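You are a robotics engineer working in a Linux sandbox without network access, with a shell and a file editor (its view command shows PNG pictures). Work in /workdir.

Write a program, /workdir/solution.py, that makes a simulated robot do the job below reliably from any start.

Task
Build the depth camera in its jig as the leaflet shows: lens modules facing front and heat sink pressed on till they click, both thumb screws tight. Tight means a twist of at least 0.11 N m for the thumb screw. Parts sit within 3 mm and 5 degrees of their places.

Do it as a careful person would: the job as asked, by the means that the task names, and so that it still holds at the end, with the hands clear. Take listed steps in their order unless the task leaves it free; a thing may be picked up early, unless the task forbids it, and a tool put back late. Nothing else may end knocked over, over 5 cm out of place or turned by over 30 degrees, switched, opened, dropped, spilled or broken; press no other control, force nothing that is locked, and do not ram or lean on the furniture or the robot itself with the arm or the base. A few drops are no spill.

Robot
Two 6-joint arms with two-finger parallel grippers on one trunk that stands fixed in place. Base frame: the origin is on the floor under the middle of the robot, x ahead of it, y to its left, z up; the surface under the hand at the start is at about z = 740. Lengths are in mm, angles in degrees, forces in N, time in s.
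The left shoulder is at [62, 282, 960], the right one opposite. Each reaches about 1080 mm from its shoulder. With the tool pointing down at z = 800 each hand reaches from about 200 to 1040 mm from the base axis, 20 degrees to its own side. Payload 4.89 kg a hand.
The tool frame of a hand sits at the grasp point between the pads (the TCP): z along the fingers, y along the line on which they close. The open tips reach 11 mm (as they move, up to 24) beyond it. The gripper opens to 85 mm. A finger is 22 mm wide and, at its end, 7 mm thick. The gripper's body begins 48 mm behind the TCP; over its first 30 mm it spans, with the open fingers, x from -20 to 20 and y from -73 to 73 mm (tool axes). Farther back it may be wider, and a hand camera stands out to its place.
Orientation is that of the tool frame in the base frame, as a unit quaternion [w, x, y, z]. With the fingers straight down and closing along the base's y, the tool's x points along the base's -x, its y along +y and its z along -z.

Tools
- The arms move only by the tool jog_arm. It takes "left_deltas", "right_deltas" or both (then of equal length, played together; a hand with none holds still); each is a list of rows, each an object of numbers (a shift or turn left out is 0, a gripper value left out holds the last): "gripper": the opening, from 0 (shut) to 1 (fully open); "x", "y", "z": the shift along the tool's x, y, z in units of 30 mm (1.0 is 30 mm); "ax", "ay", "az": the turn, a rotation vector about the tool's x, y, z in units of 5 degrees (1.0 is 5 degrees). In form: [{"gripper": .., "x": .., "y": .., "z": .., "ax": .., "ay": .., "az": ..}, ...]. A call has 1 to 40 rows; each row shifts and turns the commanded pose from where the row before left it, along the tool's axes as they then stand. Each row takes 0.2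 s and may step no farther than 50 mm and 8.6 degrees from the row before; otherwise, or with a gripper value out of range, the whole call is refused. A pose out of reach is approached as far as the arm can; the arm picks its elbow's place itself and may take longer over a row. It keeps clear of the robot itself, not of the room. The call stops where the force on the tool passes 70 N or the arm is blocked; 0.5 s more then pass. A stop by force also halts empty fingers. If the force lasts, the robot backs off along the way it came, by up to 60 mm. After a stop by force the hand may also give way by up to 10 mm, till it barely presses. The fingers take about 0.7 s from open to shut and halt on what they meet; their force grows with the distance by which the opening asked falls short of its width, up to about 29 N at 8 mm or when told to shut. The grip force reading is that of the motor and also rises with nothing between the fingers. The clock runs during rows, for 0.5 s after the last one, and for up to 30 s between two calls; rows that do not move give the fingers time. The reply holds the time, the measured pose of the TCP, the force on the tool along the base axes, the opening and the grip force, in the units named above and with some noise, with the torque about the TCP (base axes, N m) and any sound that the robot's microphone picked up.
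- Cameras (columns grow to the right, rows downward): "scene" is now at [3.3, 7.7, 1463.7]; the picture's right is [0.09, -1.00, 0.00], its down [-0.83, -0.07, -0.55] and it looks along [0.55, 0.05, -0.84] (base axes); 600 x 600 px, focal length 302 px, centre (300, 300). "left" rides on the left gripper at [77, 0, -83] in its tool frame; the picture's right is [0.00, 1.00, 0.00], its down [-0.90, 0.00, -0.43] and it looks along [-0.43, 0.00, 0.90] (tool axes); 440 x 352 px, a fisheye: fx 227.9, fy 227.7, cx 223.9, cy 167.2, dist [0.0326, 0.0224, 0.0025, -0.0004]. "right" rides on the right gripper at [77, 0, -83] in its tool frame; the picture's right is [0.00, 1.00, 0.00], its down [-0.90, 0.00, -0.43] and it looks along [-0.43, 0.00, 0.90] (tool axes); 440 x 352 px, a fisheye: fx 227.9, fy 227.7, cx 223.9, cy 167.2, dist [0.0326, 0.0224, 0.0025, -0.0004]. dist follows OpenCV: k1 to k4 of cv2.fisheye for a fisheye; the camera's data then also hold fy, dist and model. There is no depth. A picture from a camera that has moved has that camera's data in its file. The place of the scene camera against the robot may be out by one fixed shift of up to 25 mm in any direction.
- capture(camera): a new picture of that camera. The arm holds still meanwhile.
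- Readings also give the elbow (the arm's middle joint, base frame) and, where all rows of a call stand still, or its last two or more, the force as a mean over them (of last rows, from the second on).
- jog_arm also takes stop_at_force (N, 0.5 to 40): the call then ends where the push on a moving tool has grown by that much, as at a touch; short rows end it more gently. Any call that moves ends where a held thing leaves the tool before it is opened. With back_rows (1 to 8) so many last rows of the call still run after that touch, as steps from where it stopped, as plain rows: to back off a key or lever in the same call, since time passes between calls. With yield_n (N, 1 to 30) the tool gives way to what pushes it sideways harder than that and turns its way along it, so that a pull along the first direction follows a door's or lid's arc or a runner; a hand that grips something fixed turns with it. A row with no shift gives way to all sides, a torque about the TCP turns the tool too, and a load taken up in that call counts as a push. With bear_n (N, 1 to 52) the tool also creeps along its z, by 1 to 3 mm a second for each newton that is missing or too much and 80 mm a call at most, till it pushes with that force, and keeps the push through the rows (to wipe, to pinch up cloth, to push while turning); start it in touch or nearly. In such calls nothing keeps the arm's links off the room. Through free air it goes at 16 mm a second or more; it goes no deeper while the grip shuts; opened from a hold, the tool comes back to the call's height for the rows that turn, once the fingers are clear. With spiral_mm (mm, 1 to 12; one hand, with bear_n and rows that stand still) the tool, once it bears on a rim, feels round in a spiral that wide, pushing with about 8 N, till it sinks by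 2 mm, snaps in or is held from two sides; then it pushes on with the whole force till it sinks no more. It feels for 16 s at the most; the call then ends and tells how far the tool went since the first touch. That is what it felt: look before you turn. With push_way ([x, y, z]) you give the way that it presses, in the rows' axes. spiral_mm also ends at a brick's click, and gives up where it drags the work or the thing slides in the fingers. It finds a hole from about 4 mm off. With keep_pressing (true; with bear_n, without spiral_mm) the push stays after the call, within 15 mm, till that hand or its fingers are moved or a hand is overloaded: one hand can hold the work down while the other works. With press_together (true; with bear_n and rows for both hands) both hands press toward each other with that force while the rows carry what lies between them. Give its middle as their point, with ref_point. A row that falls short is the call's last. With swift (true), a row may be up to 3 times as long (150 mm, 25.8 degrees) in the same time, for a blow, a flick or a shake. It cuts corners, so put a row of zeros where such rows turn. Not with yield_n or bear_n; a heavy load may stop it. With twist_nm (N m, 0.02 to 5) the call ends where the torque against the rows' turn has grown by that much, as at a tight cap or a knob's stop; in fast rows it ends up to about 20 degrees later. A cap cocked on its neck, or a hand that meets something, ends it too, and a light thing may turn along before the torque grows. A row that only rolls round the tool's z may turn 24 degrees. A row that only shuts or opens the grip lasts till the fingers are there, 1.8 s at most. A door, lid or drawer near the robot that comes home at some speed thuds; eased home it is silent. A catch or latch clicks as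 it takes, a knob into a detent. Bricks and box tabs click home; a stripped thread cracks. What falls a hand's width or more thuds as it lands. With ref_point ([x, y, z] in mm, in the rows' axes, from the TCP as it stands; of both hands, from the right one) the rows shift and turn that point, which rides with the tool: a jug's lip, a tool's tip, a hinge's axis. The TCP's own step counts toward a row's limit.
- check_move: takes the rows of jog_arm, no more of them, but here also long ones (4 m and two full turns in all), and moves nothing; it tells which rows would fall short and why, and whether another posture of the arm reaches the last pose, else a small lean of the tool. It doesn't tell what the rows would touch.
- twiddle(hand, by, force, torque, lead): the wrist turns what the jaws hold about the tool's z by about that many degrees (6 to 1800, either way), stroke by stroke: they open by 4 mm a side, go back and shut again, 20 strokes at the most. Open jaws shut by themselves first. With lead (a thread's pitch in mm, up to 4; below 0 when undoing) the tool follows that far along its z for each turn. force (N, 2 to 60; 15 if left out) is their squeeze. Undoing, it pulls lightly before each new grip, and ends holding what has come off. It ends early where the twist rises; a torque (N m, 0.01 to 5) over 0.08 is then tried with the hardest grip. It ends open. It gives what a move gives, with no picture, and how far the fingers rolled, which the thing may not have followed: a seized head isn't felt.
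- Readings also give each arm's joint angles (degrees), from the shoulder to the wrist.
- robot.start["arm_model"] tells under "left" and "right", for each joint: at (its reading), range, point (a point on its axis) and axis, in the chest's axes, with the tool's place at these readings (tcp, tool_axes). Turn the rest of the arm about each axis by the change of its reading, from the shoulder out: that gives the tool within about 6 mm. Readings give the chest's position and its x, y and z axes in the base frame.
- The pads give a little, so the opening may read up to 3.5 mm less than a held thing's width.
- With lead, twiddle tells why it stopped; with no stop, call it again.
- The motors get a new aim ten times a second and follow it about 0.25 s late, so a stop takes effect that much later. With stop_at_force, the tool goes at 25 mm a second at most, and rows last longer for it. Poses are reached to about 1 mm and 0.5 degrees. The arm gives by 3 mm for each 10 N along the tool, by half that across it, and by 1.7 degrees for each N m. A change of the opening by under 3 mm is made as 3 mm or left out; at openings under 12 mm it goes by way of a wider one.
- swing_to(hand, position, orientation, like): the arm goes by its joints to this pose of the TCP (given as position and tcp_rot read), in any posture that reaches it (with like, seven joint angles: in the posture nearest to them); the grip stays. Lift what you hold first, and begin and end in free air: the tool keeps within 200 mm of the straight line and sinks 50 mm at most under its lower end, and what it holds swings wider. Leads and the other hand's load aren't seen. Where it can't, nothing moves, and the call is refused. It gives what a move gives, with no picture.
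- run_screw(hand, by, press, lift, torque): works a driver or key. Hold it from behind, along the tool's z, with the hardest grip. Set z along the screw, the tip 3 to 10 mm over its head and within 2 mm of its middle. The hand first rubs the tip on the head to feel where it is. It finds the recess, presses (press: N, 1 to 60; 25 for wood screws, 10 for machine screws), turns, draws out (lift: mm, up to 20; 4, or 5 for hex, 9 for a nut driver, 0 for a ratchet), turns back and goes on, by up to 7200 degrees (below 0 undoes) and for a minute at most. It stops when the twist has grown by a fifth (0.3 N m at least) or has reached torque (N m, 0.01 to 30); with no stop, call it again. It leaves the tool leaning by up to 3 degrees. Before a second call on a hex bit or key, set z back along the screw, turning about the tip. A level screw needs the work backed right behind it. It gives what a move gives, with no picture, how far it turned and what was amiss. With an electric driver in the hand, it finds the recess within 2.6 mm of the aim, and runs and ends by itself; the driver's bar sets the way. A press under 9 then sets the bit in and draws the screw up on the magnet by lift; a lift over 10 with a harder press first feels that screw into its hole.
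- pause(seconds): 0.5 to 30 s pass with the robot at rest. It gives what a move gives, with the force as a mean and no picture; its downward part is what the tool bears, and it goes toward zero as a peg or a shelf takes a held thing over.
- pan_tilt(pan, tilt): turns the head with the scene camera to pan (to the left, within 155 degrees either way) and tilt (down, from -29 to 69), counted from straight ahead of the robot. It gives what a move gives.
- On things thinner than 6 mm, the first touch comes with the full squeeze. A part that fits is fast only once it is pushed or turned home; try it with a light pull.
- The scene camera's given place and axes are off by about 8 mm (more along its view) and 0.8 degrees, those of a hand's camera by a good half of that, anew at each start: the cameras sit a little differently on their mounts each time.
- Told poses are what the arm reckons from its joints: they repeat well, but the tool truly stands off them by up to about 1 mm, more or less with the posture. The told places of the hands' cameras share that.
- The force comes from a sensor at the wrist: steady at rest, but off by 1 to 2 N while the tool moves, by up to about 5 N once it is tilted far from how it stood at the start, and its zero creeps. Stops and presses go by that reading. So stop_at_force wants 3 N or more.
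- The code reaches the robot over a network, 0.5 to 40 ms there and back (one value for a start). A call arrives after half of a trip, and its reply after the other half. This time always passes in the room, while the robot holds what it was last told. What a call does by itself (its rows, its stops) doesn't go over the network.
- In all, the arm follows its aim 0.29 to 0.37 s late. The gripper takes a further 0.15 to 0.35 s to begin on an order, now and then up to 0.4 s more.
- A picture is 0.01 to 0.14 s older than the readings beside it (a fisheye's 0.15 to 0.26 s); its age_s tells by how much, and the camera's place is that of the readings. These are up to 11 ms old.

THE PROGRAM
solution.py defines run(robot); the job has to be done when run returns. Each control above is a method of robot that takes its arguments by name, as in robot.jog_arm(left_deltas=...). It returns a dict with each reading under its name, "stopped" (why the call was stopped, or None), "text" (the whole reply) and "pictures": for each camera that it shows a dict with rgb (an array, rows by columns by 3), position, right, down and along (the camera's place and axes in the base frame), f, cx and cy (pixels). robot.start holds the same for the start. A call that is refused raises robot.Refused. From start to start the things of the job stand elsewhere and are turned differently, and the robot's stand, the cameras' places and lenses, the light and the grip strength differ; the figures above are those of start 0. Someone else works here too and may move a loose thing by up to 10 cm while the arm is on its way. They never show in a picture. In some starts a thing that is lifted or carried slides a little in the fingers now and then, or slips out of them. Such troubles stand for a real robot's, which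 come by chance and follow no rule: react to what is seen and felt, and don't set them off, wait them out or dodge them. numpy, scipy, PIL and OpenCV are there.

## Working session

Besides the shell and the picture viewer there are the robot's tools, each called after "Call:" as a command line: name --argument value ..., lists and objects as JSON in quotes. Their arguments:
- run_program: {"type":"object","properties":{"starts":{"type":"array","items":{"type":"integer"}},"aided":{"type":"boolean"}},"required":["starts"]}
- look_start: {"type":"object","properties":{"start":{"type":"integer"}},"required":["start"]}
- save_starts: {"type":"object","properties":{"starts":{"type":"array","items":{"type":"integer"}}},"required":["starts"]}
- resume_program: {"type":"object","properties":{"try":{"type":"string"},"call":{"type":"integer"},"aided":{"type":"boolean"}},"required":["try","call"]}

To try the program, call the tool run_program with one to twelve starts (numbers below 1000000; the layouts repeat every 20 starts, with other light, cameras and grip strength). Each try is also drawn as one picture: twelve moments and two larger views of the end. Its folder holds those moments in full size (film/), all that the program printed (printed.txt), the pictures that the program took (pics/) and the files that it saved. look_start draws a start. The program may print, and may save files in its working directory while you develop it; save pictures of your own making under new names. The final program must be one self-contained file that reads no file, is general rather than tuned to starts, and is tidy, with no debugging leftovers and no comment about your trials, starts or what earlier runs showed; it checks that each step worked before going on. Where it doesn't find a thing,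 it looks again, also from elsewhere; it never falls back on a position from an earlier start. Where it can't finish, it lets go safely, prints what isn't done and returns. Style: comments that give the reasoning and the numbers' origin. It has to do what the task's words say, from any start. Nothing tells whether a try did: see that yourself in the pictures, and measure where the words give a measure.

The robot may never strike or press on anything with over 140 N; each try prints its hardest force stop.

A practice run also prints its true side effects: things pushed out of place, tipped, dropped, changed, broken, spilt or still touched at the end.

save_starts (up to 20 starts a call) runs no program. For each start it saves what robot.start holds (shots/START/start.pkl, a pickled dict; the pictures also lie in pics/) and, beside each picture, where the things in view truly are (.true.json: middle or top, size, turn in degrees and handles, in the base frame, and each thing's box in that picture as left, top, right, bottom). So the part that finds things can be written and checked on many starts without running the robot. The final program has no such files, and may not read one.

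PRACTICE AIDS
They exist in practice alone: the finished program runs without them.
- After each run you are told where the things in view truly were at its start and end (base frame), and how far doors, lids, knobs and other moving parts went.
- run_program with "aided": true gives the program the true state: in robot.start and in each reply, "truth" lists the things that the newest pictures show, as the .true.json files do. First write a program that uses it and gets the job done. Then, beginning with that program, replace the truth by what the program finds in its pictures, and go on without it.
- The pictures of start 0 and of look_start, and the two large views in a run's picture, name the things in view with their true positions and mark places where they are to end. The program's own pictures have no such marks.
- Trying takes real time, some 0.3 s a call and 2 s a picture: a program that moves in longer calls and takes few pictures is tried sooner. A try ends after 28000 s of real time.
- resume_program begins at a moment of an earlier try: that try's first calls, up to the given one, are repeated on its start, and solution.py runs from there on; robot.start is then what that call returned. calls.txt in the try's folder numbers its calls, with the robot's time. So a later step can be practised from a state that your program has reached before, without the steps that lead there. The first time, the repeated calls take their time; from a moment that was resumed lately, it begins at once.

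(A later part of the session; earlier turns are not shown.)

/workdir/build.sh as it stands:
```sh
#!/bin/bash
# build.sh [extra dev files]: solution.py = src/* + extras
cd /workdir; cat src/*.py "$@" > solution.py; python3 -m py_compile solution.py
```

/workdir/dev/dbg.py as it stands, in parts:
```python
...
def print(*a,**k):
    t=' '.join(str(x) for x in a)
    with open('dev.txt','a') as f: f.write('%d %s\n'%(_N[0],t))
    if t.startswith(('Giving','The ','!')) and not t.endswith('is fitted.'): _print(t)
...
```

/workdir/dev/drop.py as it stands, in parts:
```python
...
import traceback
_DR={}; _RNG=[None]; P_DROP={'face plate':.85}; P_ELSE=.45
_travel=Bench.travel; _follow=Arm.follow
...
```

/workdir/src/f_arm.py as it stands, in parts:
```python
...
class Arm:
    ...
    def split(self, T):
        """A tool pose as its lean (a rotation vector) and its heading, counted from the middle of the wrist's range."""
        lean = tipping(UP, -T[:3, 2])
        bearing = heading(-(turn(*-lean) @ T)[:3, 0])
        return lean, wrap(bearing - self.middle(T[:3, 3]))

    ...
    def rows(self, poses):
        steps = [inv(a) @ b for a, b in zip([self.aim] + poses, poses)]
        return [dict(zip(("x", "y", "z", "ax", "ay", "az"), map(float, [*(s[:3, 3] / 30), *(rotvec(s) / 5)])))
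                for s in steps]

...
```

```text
truly, at the end (base frame, mm): circuit board middle [737.0, -20.0, 766.0], turned -90.0 degrees; face plate middle [688.0, -21.0, 770.0], turned -89.0 degrees; camera cover middle [744.0, -20.0, 793.0], turned -90.0 degrees; lens module middle [707.0, 10.0, 770.0], turned -90.0 degrees; lens module middle [707.0, -20.0, 770.0], turned -90.0 degrees; lens module middle [707.0, -50.0, 770.0], turned -90.0 degrees; heat sink middle [764.0, -20.0, 770.0], turned 90.0 degrees; black lead middle [587.0, 505.0, 743.0]; treat box left lid wing middle [599.0, -537.0, 741.0], turned to 0.0 degrees (shut 90.0, open 0.0); treat box left back ear middle [590.0, -646.0, 741.0], turned to 0.0 degrees (shut 90.0, open 0.0); black plug middle [680.0, 459.0, 746.0], turned -90.0 degrees; black plug middle [680.0, 551.0, 746.0], turned -90.0 degrees; green plug middle [680.0, 590.0, 746.0], turned -90.0 degrees; treat box lid flap middle [710.0, -439.0, 741.0], turned to 0.0 degrees (shut 90.0, open 0.0); treat box lid middle [710.0, -540.0, 741.0], turned to 0.0 degrees (shut 90.0, open 0.0); parts pad middle [664.0, -265.0, 750.0], turned -65.0 degrees
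truly, parts that move: treat box lid flap turns from 90 (shut) to 0 (open) degrees: 0 at the start, 0 to 0 on the way, 0 at the end; treat box lid turns from 90 (shut) to 0 (open) degrees: 0 at the start, 0 to 0 on the way, 0 at the end; treat box right lid wing turns from 90 (shut) to 0 (open) degrees: 0 at the start, 0 to 0 on the way, 0 at the end; treat box left lid wing turns from 90 (shut) to 0 (open) degrees: 0 at the start, 0 to 0 on the way, 0 at the end; treat box left back ear turns from 90 (shut) to 0 (open) degrees: 0 at the start, 0 to 0 on the way, 0 at the end; treat box back wall turns from 90 (shut) to 0 (open) degrees: -0 at the start, -0 to -0 on the way, -0 at the end
The circuit board is fitted.
The red lens module is fitted.
The yellow lens module: the fingers shut to 0.0 mm, not to 21.6.
The yellow lens module is fitted.
The blue lens module is fitted.
The heat sink is fitted.
The face plate is fitted.
The cover is fitted.
The left thumb screw is fitted.
The right thumb screw is fitted.

start 116: the program ran to its end; ended at 880 s after 348 calls; force stops 0; side effects: none; picture: runs/024_start116/film.png
truly, at the start (base frame, mm): circuit board middle [724.0, 233.0, 758.0], turned 90.0 degrees; face plate middle [526.0, -109.0, 761.0], turned -96.0 degrees; camera cover middle [679.0, -116.0, 755.0], turned 145.0 degrees; lens module middle [561.0, 176.0, 752.0], turned -111.0 degrees; lens module middle [559.0, 366.0, 754.0], turned -88.0 degrees; lens module middle [561.0, 301.0, 754.0], turned -88.0 degrees; heat sink middle [653.0, 365.0, 754.0], turned 87.0 degrees; thumb screw middle [601.0, -217.0, 763.0], turned -71.0 degrees; thumb screw middle [649.0, -227.0, 763.0], turned 84.0 degrees; parts pad middle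 [624.0, 303.0, 746.0], turned -88.0 degrees; parts pad middle [597.0, -146.0, 750.0], turned -96.0 degrees; camera case middle [695.0, 80.0, 768.0], turned -90.0 degrees; black plug middle [630.0, 559.0, 746.0], turned -90.0 degrees; black lead middle [537.0, 605.0, 743.0]; treat box lid flap middle [660.0, -339.0, 741.0], turned to 0.0 degrees (shut 90.0, open 0.0)
truly, at the end (base frame, mm): circuit board middle [687.0, 80.0, 766.0], turned -90.0 degrees; face plate middle [638.0, 80.0, 770.0], turned -90.0 degrees; camera cover middle [695.0, 81.0, 793.0], turned -90.0 degrees; lens module middle [657.0, 110.0, 770.0], turned -89.0 degrees; lens module middle [657.0, 80.0, 770.0], turned -90.0 degrees; lens module middle [657.0, 50.0, 770.0], turned -90.0 degrees; heat sink middle [714.0, 81.0, 770.0], turned 90.0 degrees; thumb screw middle [743.0, 40.0, 792.0], turned 73.0 degrees; thumb screw middle [742.0, 120.0, 792.0], turned -128.0 degrees; treat box left lid wing middle [550.0, -437.0, 741.0], turned to 0.0 degrees (shut 90.0, open 0.0); treat box left back ear middle [540.0, -546.0, 741.0], turned to 0.0 degrees (shut 90.0, open 0.0); black lead middle [537.0, 605.0, 743.0]; treat box left side middle [540.0, -656.0, 741.0], turned to 0.0 degrees (shut 90.0, open 0.0); black plug middle [630.0, 559.0, 746.0], turned -90.0 degrees; treat box lid middle [660.0, -440.0, 741.0], turned to 0.0 degrees (shut 90.0, open 0.0); treat box back wall middle [660.0, -546.0, 741.0], turned to -0.0 degrees (shut 90.0, open 0.0)
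truly, parts that move: treat box lid flap turns from 90 (shut) to 0 (open) degrees: 0 at the start, 0 to 0 on the way, 0 at the end; treat box lid turns from 90 (shut) to 0 (open) degrees: 0 at the start, 0 to 0 on the way, 0 at the end; treat box right lid wing turns from 90 (shut) to 0 (open) degrees: 0 at the start, 0 to 0 on the way, 0 at the end; treat box left lid wing turns from 90 (shut) to 0 (open) degrees: 0 at the start, 0 to 0 on the way, 0 at the end; treat box left back ear turns from 90 (shut) to 0 (open) degrees: 0 at the start, 0 to 0 on the way, 0 at the end; treat box left side turns from 90 (shut) to 0 (open) degrees: 0 at the start, 0 to 0 on the way, 0 at the end; treat box back wall turns from 90 (shut) to 0 (open) degrees: -0 at the start, -0 to -0 on the way, -0 at the end
The circuit board is fitted.
The red lens module is fitted.
The yellow lens module is fitted.
The blue lens module is fitted.
The heat sink is fitted.
The face plate is fitted.
The cover: the right arm stopped: stopped in row 4 (right hand): the held thing left the tool; the commanded pose is now the measured one.
The cover is fitted.
The left thumb screw is fitted.
The right thumb screw is fitted.

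start 117: the program ran to its end; ended at 827 s after 325 calls; force stops 0; side effects: none; picture: runs/024_start117/film.png
truly, at the start (base frame, mm): circuit board middle [422.0, 183.0, 751.0], turned 156.0 degrees; face plate middle [490.0, -108.0, 761.0], turned -88.0 degrees; camera cover middle [449.0, 29.0, 752.0], turned -169.0 degrees; lens module middle [474.0, 285.0, 754.0], turned -129.0 degrees; lens module middle [480.0, 393.0, 754.0], turned -93.0 degrees; lens module middle [476.0, 329.0, 754.0], turned -93.0 degrees; heat sink middle [582.0, 388.0, 754.0], turned -93.0 degrees; thumb screw middle [570.0, -210.0, 763.0], turned 92.0 degrees; thumb screw middle [630.0, -208.0, 763.0], turned 92.0 degrees; parts pad middle [567.0, -135.0, 750.0], turned -88.0 degrees; camera case middle [595.0, 80.0, 768.0], turned -90.0 degrees; black plug middle [530.0, 559.0, 746.0], turned -90.0 degrees; parts pad middle [539.0, 325.0, 746.0], turned -93.0 degrees; treat box lid flap middle [560.0, -339.0, 741.0], turned to 0.0 degrees (shut 90.0, open 0.0); black plug middle [530.0, 651.0, 746.0], turned -90.0 degrees; black lead middle [437.0, 605.0, 743.0]
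truly, at the end (base frame, mm): circuit board middle [587.0, 79.0, 766.0], turned -89.0 degrees; face plate middle [538.0, 79.0, 770.0], turned -90.0 degrees; camera cover middle [594.0, 80.0, 793.0], turned -90.0 degrees; lens module middle [557.0, 108.0, 770.0], turned -90.0 degrees; lens module middle [557.0, 78.0, 770.0], turned -89.0 degrees; lens module middle [558.0, 48.0, 770.0], turned -90.0 degrees; heat sink middle [614.0, 79.0, 770.0], turned -89.0 degrees; thumb screw middle [643.0, 40.0, 792.0], turned -140.0 degrees; thumb screw middle [643.0, 120.0, 792.0], turned -138.0 degrees; treat box left lid wing middle [449.0, -437.0, 741.0], turned to 0.0 degrees (shut 90.0, open 0.0); treat box left back ear middle [440.0, -546.0, 741.0], turned to 0.0 degrees (shut 90.0, open 0.0); black lead middle [437.0, 605.0, 743.0]; black plug middle [530.0, 559.0, 746.0], turned -90.0 degrees; treat box lid middle [560.0, -440.0, 741.0], turned to 0.0 degrees (shut 90.0, open 0.0); treat box back wall middle [560.0, -546.0, 741.0], turned to -0.0 degrees (shut 90.0, open 0.0); treat box left side middle [439.0, -657.0, 741.0], turned to 0.0 degrees (shut 90.0, open 0.0)
truly, parts that move: treat box lid flap turns from 90 (shut) to 0 (open) degrees: 0 at the start, 0 to 0 on the way, 0 at the end; treat box lid turns from 90 (shut) to 0 (open) degrees: 0 at the start, 0 to 0 on the way, 0 at the end; treat box right lid wing turns from 90 (shut) to 0 (open) degrees: 0 at the start, 0 to 0 on the way, 0 at the end; treat box left lid wing turns from 90 (shut) to 0 (open) degrees: 0 at the start, 0 to 0 on the way, 0 at the end; treat box left back ear turns from 90 (shut) to 0 (open) degrees: 0 at the start, 0 to 0 on the way, 0 at the end; treat box back wall turns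 from 90 (shut) to 0 (open) degrees: -0 at the start, -0 to -0 on the way, -0 at the end; treat box left side turns from 90 (shut) to 0 (open) degrees: 0 at the start, 0 to 0 on the way, 0 at the end
The circuit board is fitted.
The red lens module is fitted.
The yellow lens module is fitted.
The blue lens module is fitted.
The heat sink is fitted.
The face plate is fitted.
The cover is fitted.
The left thumb screw is fitted.
The right thumb screw is fitted.

start 118: the program ran to its end; ended at 850 s after 322 calls; force stops 0; side effects: none; picture: runs/024_start118/film.png
truly, at the start (base frame, mm): circuit board middle [694.0, 407.0, 751.0], turned -28.0 degrees; face plate middle [507.0, -151.0, 761.0], turned -85.0 degrees; camera cover middle [609.0, -110.0, 755.0], turned 129.0 degrees; lens module middle [474.0, 106.0, 749.0], turned 21.0 degrees; lens module middle [500.0, 387.0, 754.0], turned -86.0 degrees; lens module middle [505.0, 322.0, 754.0], turned -86.0 degrees; heat sink middle [603.0, 394.0, 754.0], turned -86.0 degrees; thumb screw middle [609.0, -264.0, 756.0], turned 67.0 degrees; thumb screw middle [670.0, -255.0, 756.0], turned -71.0 degrees; parts pad middle [585.0, -174.0, 750.0], turned -85.0 degrees; black plug middle [530.0, 559.0, 746.0], turned -90.0 degrees; treat box lid flap middle [560.0, -339.0, 741.0], turned to 0.0 degrees (shut 90.0, open 0.0); parts pad middle [567.0, 327.0, 746.0], turned -86.0 degrees; camera case middle [595.0, 80.0, 768.0], turned -90.0 degrees; black plug middle [530.0, 651.0, 746.0], turned -90.0 degrees; camera leaflet middle [850.0, 13.0, 873.0], turned -83.0 degrees
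truly, at the end (base frame, mm): circuit board middle [587.0, 80.0, 766.0], turned -90.0 degrees; face plate middle [538.0, 79.0, 770.0], turned -90.0 degrees; camera cover middle [595.0, 80.0, 793.0], turned -90.0 degrees; lens module middle [557.0, 110.0, 770.0], turned -89.0 degrees; lens module middle [557.0, 80.0, 770.0], turned -90.0 degrees; lens module middle [558.0, 50.0, 770.0], turned -90.0 degrees; heat sink middle [614.0, 80.0, 770.0], turned -90.0 degrees; thumb screw middle [643.0, 120.0, 792.0], turned -107.0 degrees; thumb screw middle [643.0, 40.0, 792.0], turned 98.0 degrees; treat box left lid wing middle [449.0, -437.0, 741.0], turned to 0.0 degrees (shut 90.0, open 0.0); treat box left back ear middle [440.0, -546.0, 741.0], turned to 0.0 degrees (shut 90.0, open 0.0); black lead middle [437.0, 605.0, 743.0]; black plug middle [530.0, 559.0, 746.0], turned -90.0 degrees; treat box lid middle [560.0, -440.0, 741.0], turned to 0.0 degrees (shut 90.0, open 0.0); treat box back wall middle [560.0, -546.0, 741.0], turned to -0.0 degrees (shut 90.0, open 0.0); treat box left side middle [439.0, -657.0, 741.0], turned to 0.0 degrees (shut 90.0, open 0.0)
truly, parts that move: treat box lid flap turns from 90 (shut) to 0 (open) degrees: 0 at the start, 0 to 0 on the way, 0 at the end; treat box lid turns from 90 (shut) to 0 (open) degrees: 0 at the start, 0 to 0 on the way, 0 at the end; treat box right lid wing turns from 90 (shut) to 0 (open) degrees: 0 at the start, 0 to 0 on the way, 0 at the end; treat box left lid wing turns from 90 (shut) to 0 (open) degrees: 0 at the start, 0 to 0 on the way, 0 at the end; treat box left back ear turns from 90 (shut) to 0 (open) degrees: 0 at the start, 0 to 0 on the way, 0 at the end; treat box back wall turns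 from 90 (shut) to 0 (open) degrees: -0 at the start, -0 to -0 on the way, -0 at the end; treat box left side turns from 90 (shut) to 0 (open) degrees: 0 at the start, 0 to 0 on the way, 0 at the end
The circuit board is fitted.
The red lens module is fitted.
The yellow lens module is fitted.
The blue lens module is fitted.
The heat sink is fitted.
The face plate is fitted.
The cover is fitted.
The left thumb screw is fitted.
The right thumb screw is fitted.

start 119: the program ran to its end; ended at 1095 s after 456 calls; force stops 0; side effects: none; picture: runs/024_start119/film.png
truly, at the start (base frame, mm): circuit board middle [522.0, 133.0, 761.0], turned 118.0 degrees; face plate middle [463.0, -279.0, 761.0], turned -82.0 degrees; camera cover middle [642.0, -247.0, 754.0], turned 7.0 degrees; lens module middle [439.0, 113.0, 754.0], turned -91.0 degrees; lens module middle [441.0, 243.0, 754.0], turned -91.0 degrees; lens module middle [440.0, 178.0, 754.0], turned -91.0 degrees; heat sink middle [544.0, 242.0, 754.0], turned -91.0 degrees; thumb screw middle [552.0, -373.0, 763.0], turned 98.0 degrees; thumb screw middle [637.0, -365.0, 754.0], turned 96.0 degrees; parts pad middle [542.0, -298.0, 750.0], turned -82.0 degrees; camera case middle [595.0, -70.0, 768.0], turned -90.0 degrees; treat box lid flap middle [560.0, -489.0, 741.0], turned to 0.0 degrees (shut 90.0, open 0.0); parts pad middle [503.0, 177.0, 746.0], turned -91.0 degrees; treat box lid middle [560.0, -590.0, 741.0], turned to 0.0 degrees (shut 90.0, open 0.0); treat box right lid wing middle [671.0, -587.0, 741.0], turned to 0.0 degrees (shut 90.0, open 0.0); camera leaflet middle [831.0, 7.0, 873.0], turned -86.0 degrees
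truly, at the end (base frame, mm): circuit board middle [587.0, -69.0, 766.0], turned -90.0 degrees; face plate middle [538.0, -70.0, 770.0], turned -90.0 degrees; camera cover middle [594.0, -70.0, 793.0], turned -90.0 degrees; lens module middle [558.0, -39.0, 770.0], turned -89.0 degrees; lens module middle [557.0, -69.0, 770.0], turned -91.0 degrees; lens module middle [557.0, -99.0, 770.0], turned -90.0 degrees; heat sink middle [614.0, -70.0, 770.0], turned -90.0 degrees; thumb screw middle [643.0, -110.0, 792.0], turned -124.0 degrees; thumb screw middle [643.0, -30.0, 792.0], turned -151.0 degrees; black lead middle [437.0, 455.0, 743.0]; black plug middle [530.0, 501.0, 746.0], turned -90.0 degrees; treat box left lid wing middle [449.0, -587.0, 741.0], turned to 0.0 degrees (shut 90.0, open 0.0); green plug middle [530.0, 540.0, 746.0], turned -90.0 degrees; black plug middle [530.0, 409.0, 746.0], turned -90.0 degrees; treat box lid flap middle [560.0, -489.0, 741.0], turned to 0.0 degrees (shut 90.0, open 0.0); treat box lid middle [560.0, -590.0, 741.0], turned to 0.0 degrees (shut 90.0, open 0.0)
truly, parts that move: treat box lid flap turns from 90 (shut) to 0 (open) degrees: 0 at the start, 0 to 0 on the way, 0 at the end; treat box lid turns from 90 (shut) to 0 (open) degrees: 0 at the start, 0 to 0 on the way, 0 at the end; treat box right lid wing turns from 90 (shut) to 0 (open) degrees: 0 at the start, 0 to 0 on the way, 0 at the end; treat box left lid wing turns from 90 (shut) to 0 (open) degrees: 0 at the start, 0 to 0 on the way, 0 at the end; treat box left back ear turns from 90 (shut) to 0 (open) degrees: 0 at the start, 0 to 0 on the way, 0 at the end
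The circuit board is fitted.
The red lens module: the left arm stopped: stopped in row 14 (left hand): the held thing left the tool; the commanded pose is now the measured one.
The red lens module is fitted.
The yellow lens module is fitted.
The blue lens module is fitted.
The heat sink is fitted.
The face plate is fitted.
The cover is fitted.
The left thumb screw is fitted.
The right thumb screw is fitted.

start 120: the program ran to its end; ended at 950 s after 380 calls; force stops 0; side effects: none; picture: runs/024_start120/film.png
truly, at the start (base frame, mm): circuit board middle [772.0, 350.0, 751.0], turned -80.0 degrees; face plate middle [554.0, -164.0, 761.0], turned -93.0 degrees; camera cover middle [709.0, -136.0, 754.0], turned 173.0 degrees; lens module middle [558.0, 4.0, 749.0], turned 88.0 degrees; lens module middle [586.0, 354.0, 754.0], turned -96.0 degrees; lens module middle [578.0, 274.0, 754.0], turned -133.0 degrees; heat sink middle [689.0, 344.0, 754.0], turned -96.0 degrees; thumb screw middle [636.0, -251.0, 754.0], turned -33.0 degrees; thumb screw middle [674.0, -247.0, 756.0], turned 145.0 degrees; parts pad middle [642.0, 283.0, 746.0], turned -96.0 degrees; parts pad middle [627.0, -199.0, 750.0], turned -93.0 degrees; camera case middle [695.0, 30.0, 768.0], turned -90.0 degrees; black plug middle [630.0, 509.0, 746.0], turned -90.0 degrees; black lead middle [537.0, 555.0, 743.0]; treat box lid flap middle [660.0, -389.0, 741.0], turned to 0.0 degrees (shut 90.0, open 0.0); black plug middle [629.0, 601.0, 746.0], turned -90.0 degrees
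truly, at the end (base frame, mm): circuit board middle [687.0, 30.0, 766.0], turned -90.0 degrees; face plate middle [638.0, 29.0, 770.0], turned -90.0 degrees; camera cover middle [695.0, 29.0, 793.0], turned -90.0 degrees; lens module middle [658.0, 60.0, 770.0], turned -90.0 degrees; lens module middle [658.0, 30.0, 770.0], turned -90.0 degrees; lens module middle [658.0, 0.0, 770.0], turned -90.0 degrees; heat sink middle [714.0, 30.0, 770.0], turned -91.0 degrees; thumb screw middle [743.0, -10.0, 792.0], turned 67.0 degrees; thumb screw middle [742.0, 70.0, 792.0], turned -27.0 degrees; treat box left lid wing middle [550.0, -487.0, 741.0], turned to 0.0 degrees (shut 90.0, open 0.0); black lead middle [537.0, 555.0, 743.0]; treat box left back ear middle [540.0, -596.0, 741.0], turned to 0.0 degrees (shut 90.0, open 0.0); black plug middle [630.0, 509.0, 746.0], turned -90.0 degrees; treat box lid middle [660.0, -490.0, 741.0], turned to 0.0 degrees (shut 90.0, open 0.0); black plug middle [629.0, 601.0, 746.0], turned -90.0 degrees; treat box left side middle [540.0, -706.0, 741.0], turned to 0.0 degrees (shut 90.0, open 0.0)
truly, parts that move: treat box lid flap turns from 90 (shut) to 0 (open) degrees: 0 at the start, 0 to 0 on the way, 0 at the end; treat box lid turns from 90 (shut) to 0 (open) degrees: 0 at the start, 0 to 0 on the way, 0 at the end; treat box right lid wing turns from 90 (shut) to 0 (open) degrees: 0 at the start, 0 to 0 on the way, 0 at the end; treat box left lid wing turns from 90 (shut) to 0 (open) degrees: 0 at the start, 0 to 0 on the way, 0 at the end; treat box left back ear turns from 90 (shut) to 0 (open) degrees: 0 at the start, 0 to 0 on the way, 0 at the end; treat box left side turns from 90 (shut) to 0 (open) degrees: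 0 at the start, 0 to 0 on the way, 0 at the end
The circuit board is fitted.
The red lens module is fitted.
The yellow lens module is fitted.
The blue lens module is fitted.
The heat sink is fitted.
The face plate is fitted.
The cover is fitted.
The left thumb screw is fitted.
The right thumb screw is fitted.

start 121: the program ran to its end; ended at 840 s after 338 calls; force stops 0; side effects: none; picture: runs/024_start121/film.png
truly, at the start (base frame, mm): circuit board middle [617.0, 172.0, 755.0], turned -169.0 degrees; face plate middle [523.0, -206.0, 761.0], turned -89.0 degrees; camera cover middle [487.0, -32.0, 753.0], turned 123.0 degrees; lens module middle [551.0, 162.0, 754.0], turned 10.0 degrees; lens module middle [534.0, 340.0, 754.0], turned -81.0 degrees; lens module middle [545.0, 276.0, 754.0], turned -81.0 degrees; heat sink middle [636.0, 357.0, 754.0], turned -81.0 degrees; thumb screw middle [599.0, -310.0, 763.0], turned 91.0 degrees; thumb screw middle [671.0, -332.0, 754.0], turned 31.0 degrees; parts pad middle [598.0, -235.0, 750.0], turned -89.0 degrees; camera case middle [645.0, 30.0, 768.0], turned -90.0 degrees; parts pad middle [607.0, 286.0, 746.0], turned -81.0 degrees; black plug middle [580.0, 509.0, 746.0], turned -90.0 degrees; treat box lid flap middle [610.0, -389.0, 741.0], turned to 0.0 degrees (shut 90.0, open 0.0); black plug middle [580.0, 601.0, 746.0], turned -90.0 degrees; black lead middle [487.0, 555.0, 743.0]
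truly, at the end (base frame, mm): circuit board middle [637.0, 30.0, 766.0], turned -89.0 degrees; face plate middle [588.0, 29.0, 770.0], turned -90.0 degrees; camera cover middle [644.0, 30.0, 793.0], turned -90.0 degrees; lens module middle [607.0, 60.0, 770.0], turned -89.0 degrees; lens module middle [607.0, 30.0, 770.0], turned -90.0 degrees; lens module middle [608.0, 0.0, 770.0], turned -89.0 degrees; heat sink middle [664.0, 30.0, 770.0], turned -89.0 degrees; thumb screw middle [693.0, 70.0, 792.0], turned -107.0 degrees; thumb screw middle [693.0, -10.0, 792.0], turned -120.0 degrees; treat box left lid wing middle [499.0, -487.0, 741.0], turned to 0.0 degrees (shut 90.0, open 0.0); black lead middle [487.0, 555.0, 743.0]; treat box left back ear middle [490.0, -596.0, 741.0], turned to 0.0 degrees (shut 90.0, open 0.0); black plug middle [580.0, 509.0, 746.0], turned -90.0 degrees; treat box lid middle [610.0, -490.0, 741.0], turned to 0.0 degrees (shut 90.0, open 0.0); black plug middle [580.0, 601.0, 746.0], turned -90.0 degrees; treat box lid flap middle [610.0, -389.0, 741.0], turned to 0.0 degrees (shut 90.0, open 0.0)
truly, parts that move: treat box lid flap turns from 90 (shut) to 0 (open) degrees: 0 at the start, 0 to 0 on the way, 0 at the end; treat box lid turns from 90 (shut) to 0 (open) degrees: 0 at the start, 0 to 0 on the way, 0 at the end; treat box right lid wing turns from 90 (shut) to 0 (open) degrees: 0 at the start, 0 to 0 on the way, 0 at the end; treat box left lid wing turns from 90 (shut) to 0 (open) degrees: 0 at the start, 0 to 0 on the way, 0 at the end; treat box left back ear turns from 90 (shut) to 0 (open) degrees: 0 at the start, 0 to 0 on the way, 0 at the end; treat box back wall turns from 90 (shut) to 0 (open) degrees: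 -0 at the start, -0 to -0 on the way, -0 at the end; treat box right back ear turns from 90 (shut) to 0 (open) degrees: 0 at the start, 0 to 0 on the way, 0 at the end
The circuit board is fitted.
The red lens module is fitted.
The yellow lens module is fitted.
The blue lens module is fitted.
The heat sink is fitted.
The face plate is fitted.
The cover is fitted.
The left thumb screw is fitted.
The right thumb screw is fitted.

start 122: the program ran to its end; ended at 879 s after 343 calls; force stops 0; side effects: none; picture: runs/024_start122/film.png
truly, at the start (base frame, mm): circuit board middle [642.0, 176.0, 761.0], turned 53.0 degrees; face plate middle [586.0, -233.0, 761.0], turned -96.0 degrees; camera cover middle [721.0, -201.0, 755.0], turned -80.0 degrees; lens module middle [540.0, 153.0, 754.0], turned -98.0 degrees; lens module middle [573.0, 298.0, 754.0], turned -2.0 degrees; lens module middle [549.0, 217.0, 754.0], turned -98.0 degrees; heat sink middle [659.0, 268.0, 754.0], turned -98.0 degrees; thumb screw middle [661.0, -344.0, 763.0], turned 38.0 degrees; thumb screw middle [729.0, -332.0, 756.0], turned -98.0 degrees; parts pad middle [611.0, 209.0, 746.0], turned -98.0 degrees; parts pad middle [658.0, -271.0, 750.0], turned -96.0 degrees; black plug middle [630.0, 459.0, 746.0], turned -90.0 degrees; camera case middle [695.0, -20.0, 768.0], turned -90.0 degrees; black lead middle [537.0, 505.0, 743.0]; treat box lid flap middle [660.0, -439.0, 741.0], turned to 0.0 degrees (shut 90.0, open 0.0); black plug middle [630.0, 551.0, 746.0], turned -90.0 degrees
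truly, at the end (base frame, mm): circuit board middle [688.0, -20.0, 766.0], turned -89.0 degrees; face plate middle [639.0, -21.0, 770.0], turned -89.0 degrees; camera cover middle [695.0, -20.0, 793.0], turned -89.0 degrees; lens module middle [658.0, 9.0, 770.0], turned -89.0 degrees; lens module middle [658.0, -21.0, 770.0], turned -89.0 degrees; lens module middle [659.0, -51.0, 770.0], turned -89.0 degrees; heat sink middle [715.0, -20.0, 770.0], turned -89.0 degrees; thumb screw middle [743.0, 20.0, 792.0], turned 27.0 degrees; black lead middle [537.0, 505.0, 743.0]; treat box left lid wing middle [549.0, -537.0, 741.0], turned to 0.0 degrees (shut 90.0, open 0.0); treat box left back ear middle [540.0, -646.0, 741.0], turned to 0.0 degrees (shut 90.0, open 0.0); black plug middle [630.0, 459.0, 746.0], turned -90.0 degrees; black plug middle [630.0, 551.0, 746.0], turned -90.0 degrees; green plug middle [630.0, 590.0, 746.0], turned -90.0 degrees; treat box lid flap middle [660.0, -439.0, 741.0], turned to 0.0 degrees (shut 90.0, open 0.0); treat box lid middle [660.0, -540.0, 741.0], turned to 0.0 degrees (shut 90.0, open 0.0)
truly, parts that move: treat box lid flap turns from 90 (shut) to 0 (open) degrees: 0 at the start, 0 to 0 on the way, 0 at the end; treat box lid turns from 90 (shut) to 0 (open) degrees: 0 at the start, 0 to 0 on the way, 0 at the end; treat box right lid wing turns from 90 (shut) to 0 (open) degrees: 0 at the start, 0 to 0 on the way, 0 at the end; treat box left lid wing turns from 90 (shut) to 0 (open) degrees: 0 at the start, 0 to 0 on the way, 0 at the end; treat box left back ear turns from 90 (shut) to 0 (open) degrees: 0 at the start, 0 to 0 on the way, 0 at the end; treat box back wall turns from 90 (shut) to 0 (open) degrees: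 -0 at the start, -0 to -0 on the way, -0 at the end; treat box right back ear turns from 90 (shut) to 0 (open) degrees: 0 at the start, 0 to 0 on the way, 0 at the end
The circuit board: the left arm stopped: stopped in row 18 (left hand): the held thing left the tool; the commanded pose is now the measured one.
The circuit board is fitted.
The red lens module is fitted.
The yellow lens module is fitted.
The blue lens module is fitted.
The heat sink is fitted.
The face plate is fitted.
The cover is fitted.
The left thumb screw is fitted.
The right thumb screw is fitted.

start 123: the program ran to its end; ended at 831 s after 320 calls; force stops 0; side effects: none; picture: runs/024_start123/film.png
truly, at the start (base frame, mm): circuit board middle [594.0, 150.0, 760.0], turned -171.0 degrees; face plate middle [415.0, -259.0, 761.0], turned -88.0 degrees; camera cover middle [510.0, -225.0, 755.0], turned -52.0 degrees; lens module middle [433.0, 139.0, 754.0], turned 130.0 degrees; lens module middle [481.0, 305.0, 754.0], turned -107.0 degrees; lens module middle [462.0, 243.0, 754.0], turned -107.0 degrees; heat sink middle [560.0, 269.0, 754.0], turned 99.0 degrees; thumb screw middle [494.0, -361.0, 763.0], turned 92.0 degrees; thumb screw middle [541.0, -340.0, 756.0], turned -92.0 degrees; parts pad middle [491.0, -286.0, 750.0], turned -88.0 degrees; parts pad middle [522.0, 225.0, 746.0], turned -107.0 degrees; camera case middle [545.0, -20.0, 768.0], turned -90.0 degrees; treat box lid flap middle [510.0, -439.0, 741.0], turned to 0.0 degrees (shut 90.0, open 0.0); black plug middle [480.0, 459.0, 746.0], turned -90.0 degrees; camera leaflet middle [811.0, -59.0, 873.0], turned -91.0 degrees; black plug middle [480.0, 551.0, 746.0], turned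 -90.0 degrees
truly, at the end (base frame, mm): circuit board middle [537.0, -20.0, 766.0], turned -89.0 degrees; face plate middle [488.0, -21.0, 770.0], turned -90.0 degrees; camera cover middle [545.0, -19.0, 793.0], turned -90.0 degrees; lens module middle [507.0, 9.0, 770.0], turned -89.0 degrees; lens module middle [508.0, -21.0, 770.0], turned -89.0 degrees; lens module middle [508.0, -51.0, 770.0], turned -89.0 degrees; heat sink middle [564.0, -20.0, 770.0], turned 91.0 degrees; thumb screw middle [593.0, -60.0, 792.0], turned -129.0 degrees; thumb screw middle [593.0, 20.0, 792.0], turned 106.0 degrees; black lead middle [387.0, 505.0, 743.0]; black plug middle [480.0, 459.0, 746.0], turned -90.0 degrees; treat box left lid wing middle [399.0, -537.0, 741.0], turned to 0.0 degrees (shut 90.0, open 0.0); black plug middle [480.0, 551.0, 746.0], turned -90.0 degrees; treat box lid flap middle [510.0, -439.0, 741.0], turned to 0.0 degrees (shut 90.0, open 0.0); treat box lid middle [510.0, -540.0, 741.0], turned to 0.0 degrees (shut 90.0, open 0.0); green plug middle [480.0, 590.0, 746.0], turned -90.0 degrees
truly, parts that move: treat box lid flap turns from 90 (shut) to 0 (open) degrees: 0 at the start, 0 to 0 on the way, 0 at the end; treat box lid turns from 90 (shut) to 0 (open) degrees: 0 at the start, 0 to 0 on the way, 0 at the end; treat box left lid wing turns from 90 (shut) to 0 (open) degrees: 0 at the start, 0 to 0 on the way, 0 at the end; treat box left back ear turns from 90 (shut) to 0 (open) degrees: 0 at the start, 0 to 0 on the way, 0 at the end; treat box back wall turns from 90 (shut) to 0 (open) degrees: -0 at the start, -0 to -0 on the way, -0 at the end; treat box right lid wing turns from 90 (shut) to 0 (open) degrees: 0 at the start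, 0 to 0 on the way, 0 at the end
The circuit board is fitted.
The red lens module is fitted.
The yellow lens module is fitted.
The blue lens module is fitted.
The heat sink is fitted.
The face plate is fitted.
The cover is fitted.
The left thumb screw is fitted.
The right thumb screw is fitted.
```

```bash
cd /workdir; ls runs/024_start112 runs/024_start112/film; ls runs/024_start112/pics | tail -8; grep -c . runs/024_start112/calls.txt; grep -i twiddle runs/024_start112/calls.txt | cut -c1-400; cat runs/024_start112/printed.txt | head -20
```

```text
runs/024_start112:
calls.txt
film
film.png
pics
printed.txt
solution.py

runs/024_start112/film:
00_0s.png
01_25s.png
02_72s.png
03_98s.png
04_124s.png
05_164s.png
06_234s.png
07_295s.png
08_370s.png
09_462s.png
10_712s.png
11_913s.png
399_right.json
399_right.png
410_right.json
410_right.png
413_right.json
413_right.png
416_right.json
416_right.png
369
322 612.9 s twiddle
323 675.9 s twiddle
324 699.3 s twiddle
356 813.5 s twiddle
357 875.3 s twiddle
358 899.0 s twiddle
The circuit board is fitted.
The red lens module is fitted.
The yellow lens module is fitted.
The blue lens module is fitted.
The heat sink is fitted.
The face plate is fitted.
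The cover is fitted.
The left thumb screw is fitted.
The right thumb screw is fitted.
```

View /workdir/runs/024_start112/film.png

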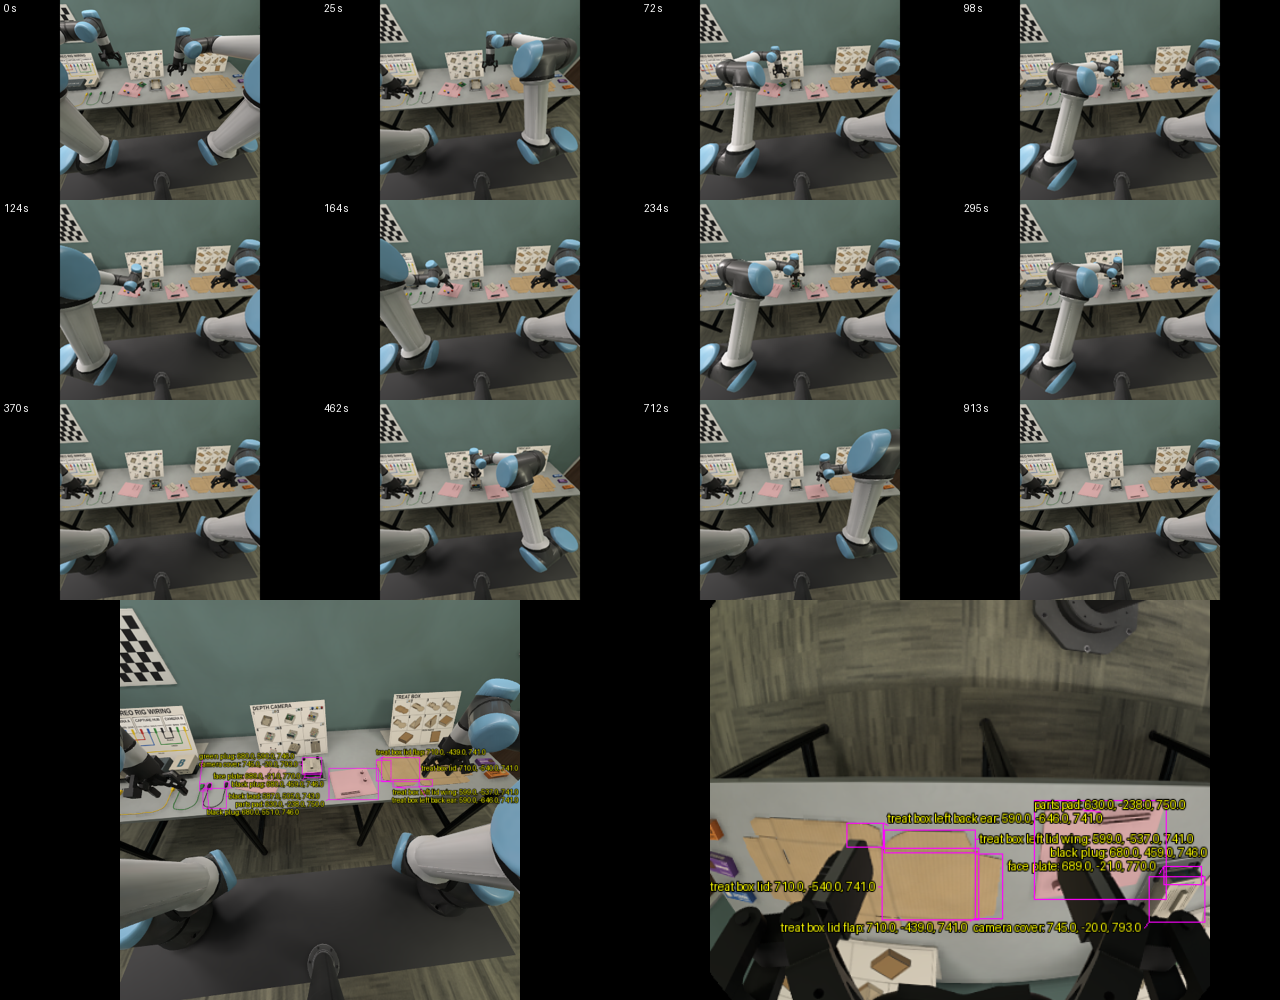

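```bash
cd /workdir; cat > dev/ends.py <<'EOF'
import sys,glob,cv2,numpy as np
run=sys.argv[1]; rows=[]
for s in sys.argv[2:]:
    fs=sorted(glob.glob(f'runs/{run}_start{s}/pics/*_right.png'),key=lambda f:int(f.split('/')[-1].split('_')[0]))[-3:]
    ims=[cv2.resize(cv2.imread(f)[50:250,90:350],None,fx=1.7,fy=1.7,interpolation=cv2.INTER_CUBIC) for f in fs]
    r=np.hstack(ims); cv2.putText(r,s,(5,25),0,0.9,(0,255,255),2); rows.append(r)
cv2.imwrite('v/ends.png',np.vstack(rows))
EOF
python3 dev/ends.py 024 112 115 122 113
```

```text
(no output)
```

View /workdir/v/ends.png

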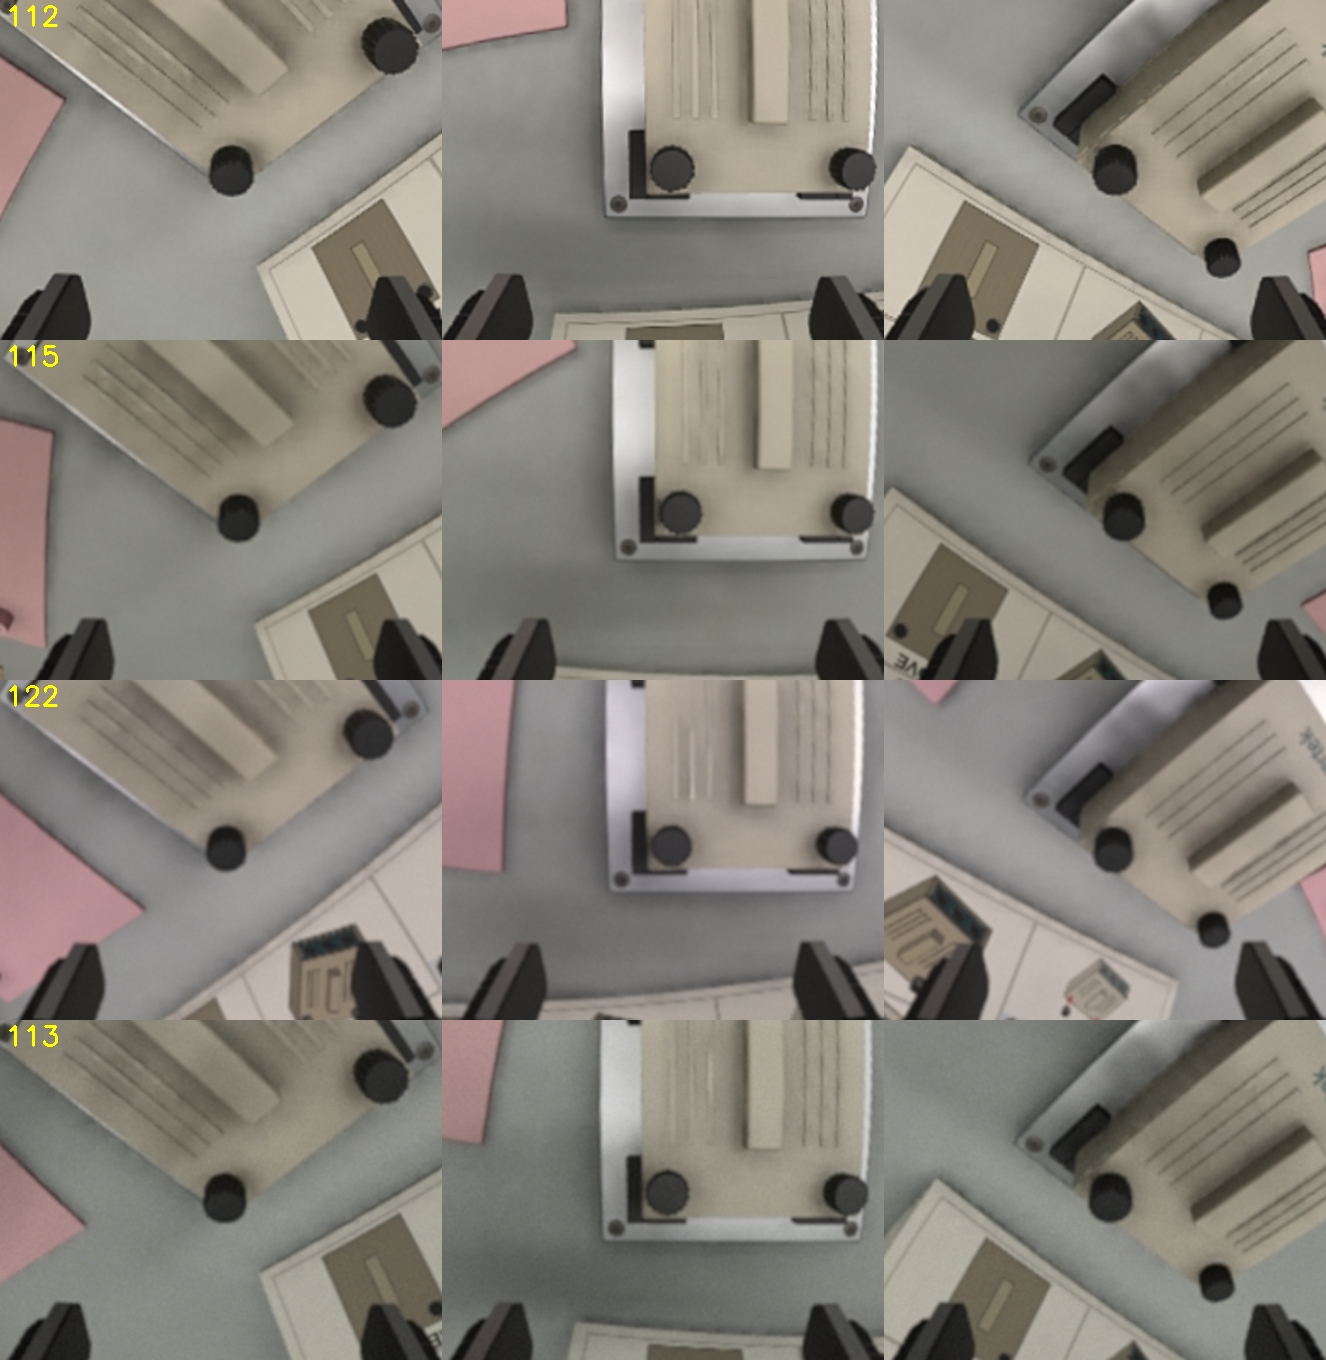

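```bash
cd /workdir; grep -n capture runs/024_start115/calls.txt | sed -n 14,45p | awk '{printf "%s %s | ", $1,$2}'; echo; ls runs/024_start115/pics | grep png | sed -n 18,50p | tr '\n' ' '; python3 - <<'EOF'
import glob,cv2,numpy as np
fs=sorted(glob.glob('runs/024_start115/pics/*_left.png'),key=lambda f:int(f.split('/')[-1].split('_')[0]))
print(len(fs))
sel=fs[22:42]
ims=[]
for f in sel:
    im=cv2.resize(cv2.imread(f),None,fx=.62,fy=.62,interpolation=cv2.INTER_AREA); cv2.putText(im,f.split('/')[-1][:3],(4,18),0,.6,(0,255,255),2); ims.append(im)
cv2.imwrite('v/a.png',np.vstack([np.hstack(ims[i:i+5]) for i in range(0,20,5)]))
EOF
```

```text
31:31 69.5 | 34:34 72.4 | 37:37 75.3 | 40:40 80.0 | 45:45 89.6 | 52:52 104.3 | 55:55 107.2 | 58:58 110.0 | 61:61 113.0 | 64:64 115.8 | 67:67 118.7 | 70:70 126.7 | 75:75 136.7 | 87:87 155.3 | 90:90 158.2 | 93:93 161.1 | 96:96 164.8 | 99:99 167.6 | 102:102 170.5 | 105:105 178.8 | 112:112 189.3 | 115:115 192.1 | 118:118 195.0 | 120:120 201.4 | 122:122 203.2 | 125:125 207.2 | 128:128 210.1 | 131:131 212.9 | 134:134 224.9 | 139:139 236.1 | 151:151 254.3 | 154:154 257.2 | 
044_left.png 047_left.png 051_left.png 058_left.png 067_left.png 070_left.png 074_left.png 077_left.png 081_left.png 084_left.png 088_left.png 094_left.png 108_left.png 111_left.png 115_left.png 118_left.png 121_left.png 125_left.png 128_left.png 136_left.png 140_left.png 143_left.png 145_left.png 148_left.png 151_left.png 154_left.png 157_left.png 161_left.png 167_left.png 180_left.png 183_left.png 186_left.png 190_left.png 56
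```

View /workdir/v/a.png

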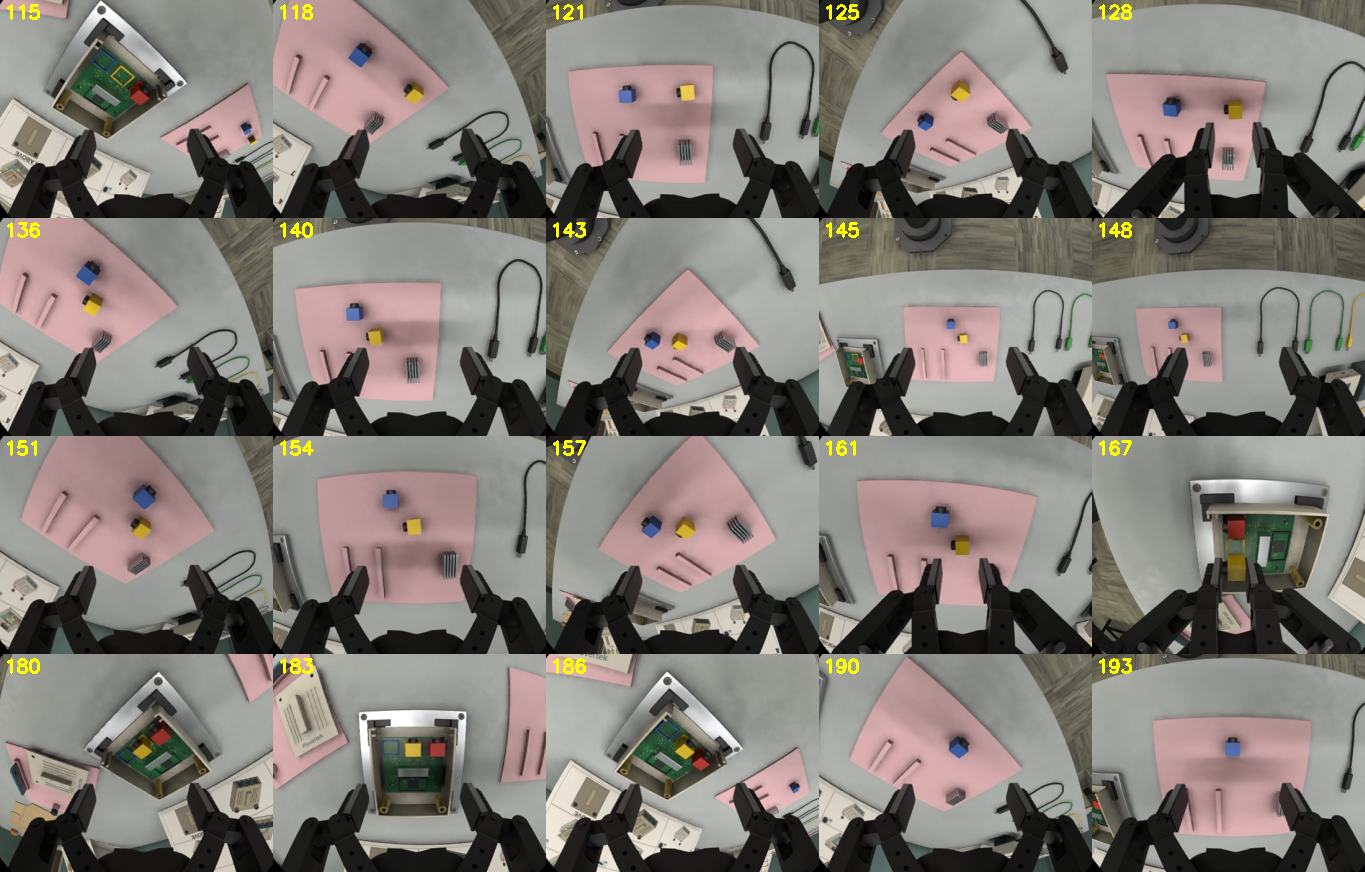

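```bash
cd /workdir; cmp solution.py final_v1.py && echo same; sed -e "s/P_DROP={'face plate':.85}; P_ELSE=.45/P_DROP={'face plate':1.0}; P_ELSE=.3/" dev/drop.py > dev/drop3.py; ./build.sh dev/dbg.py dev/drop3.py
```

```text
same
```

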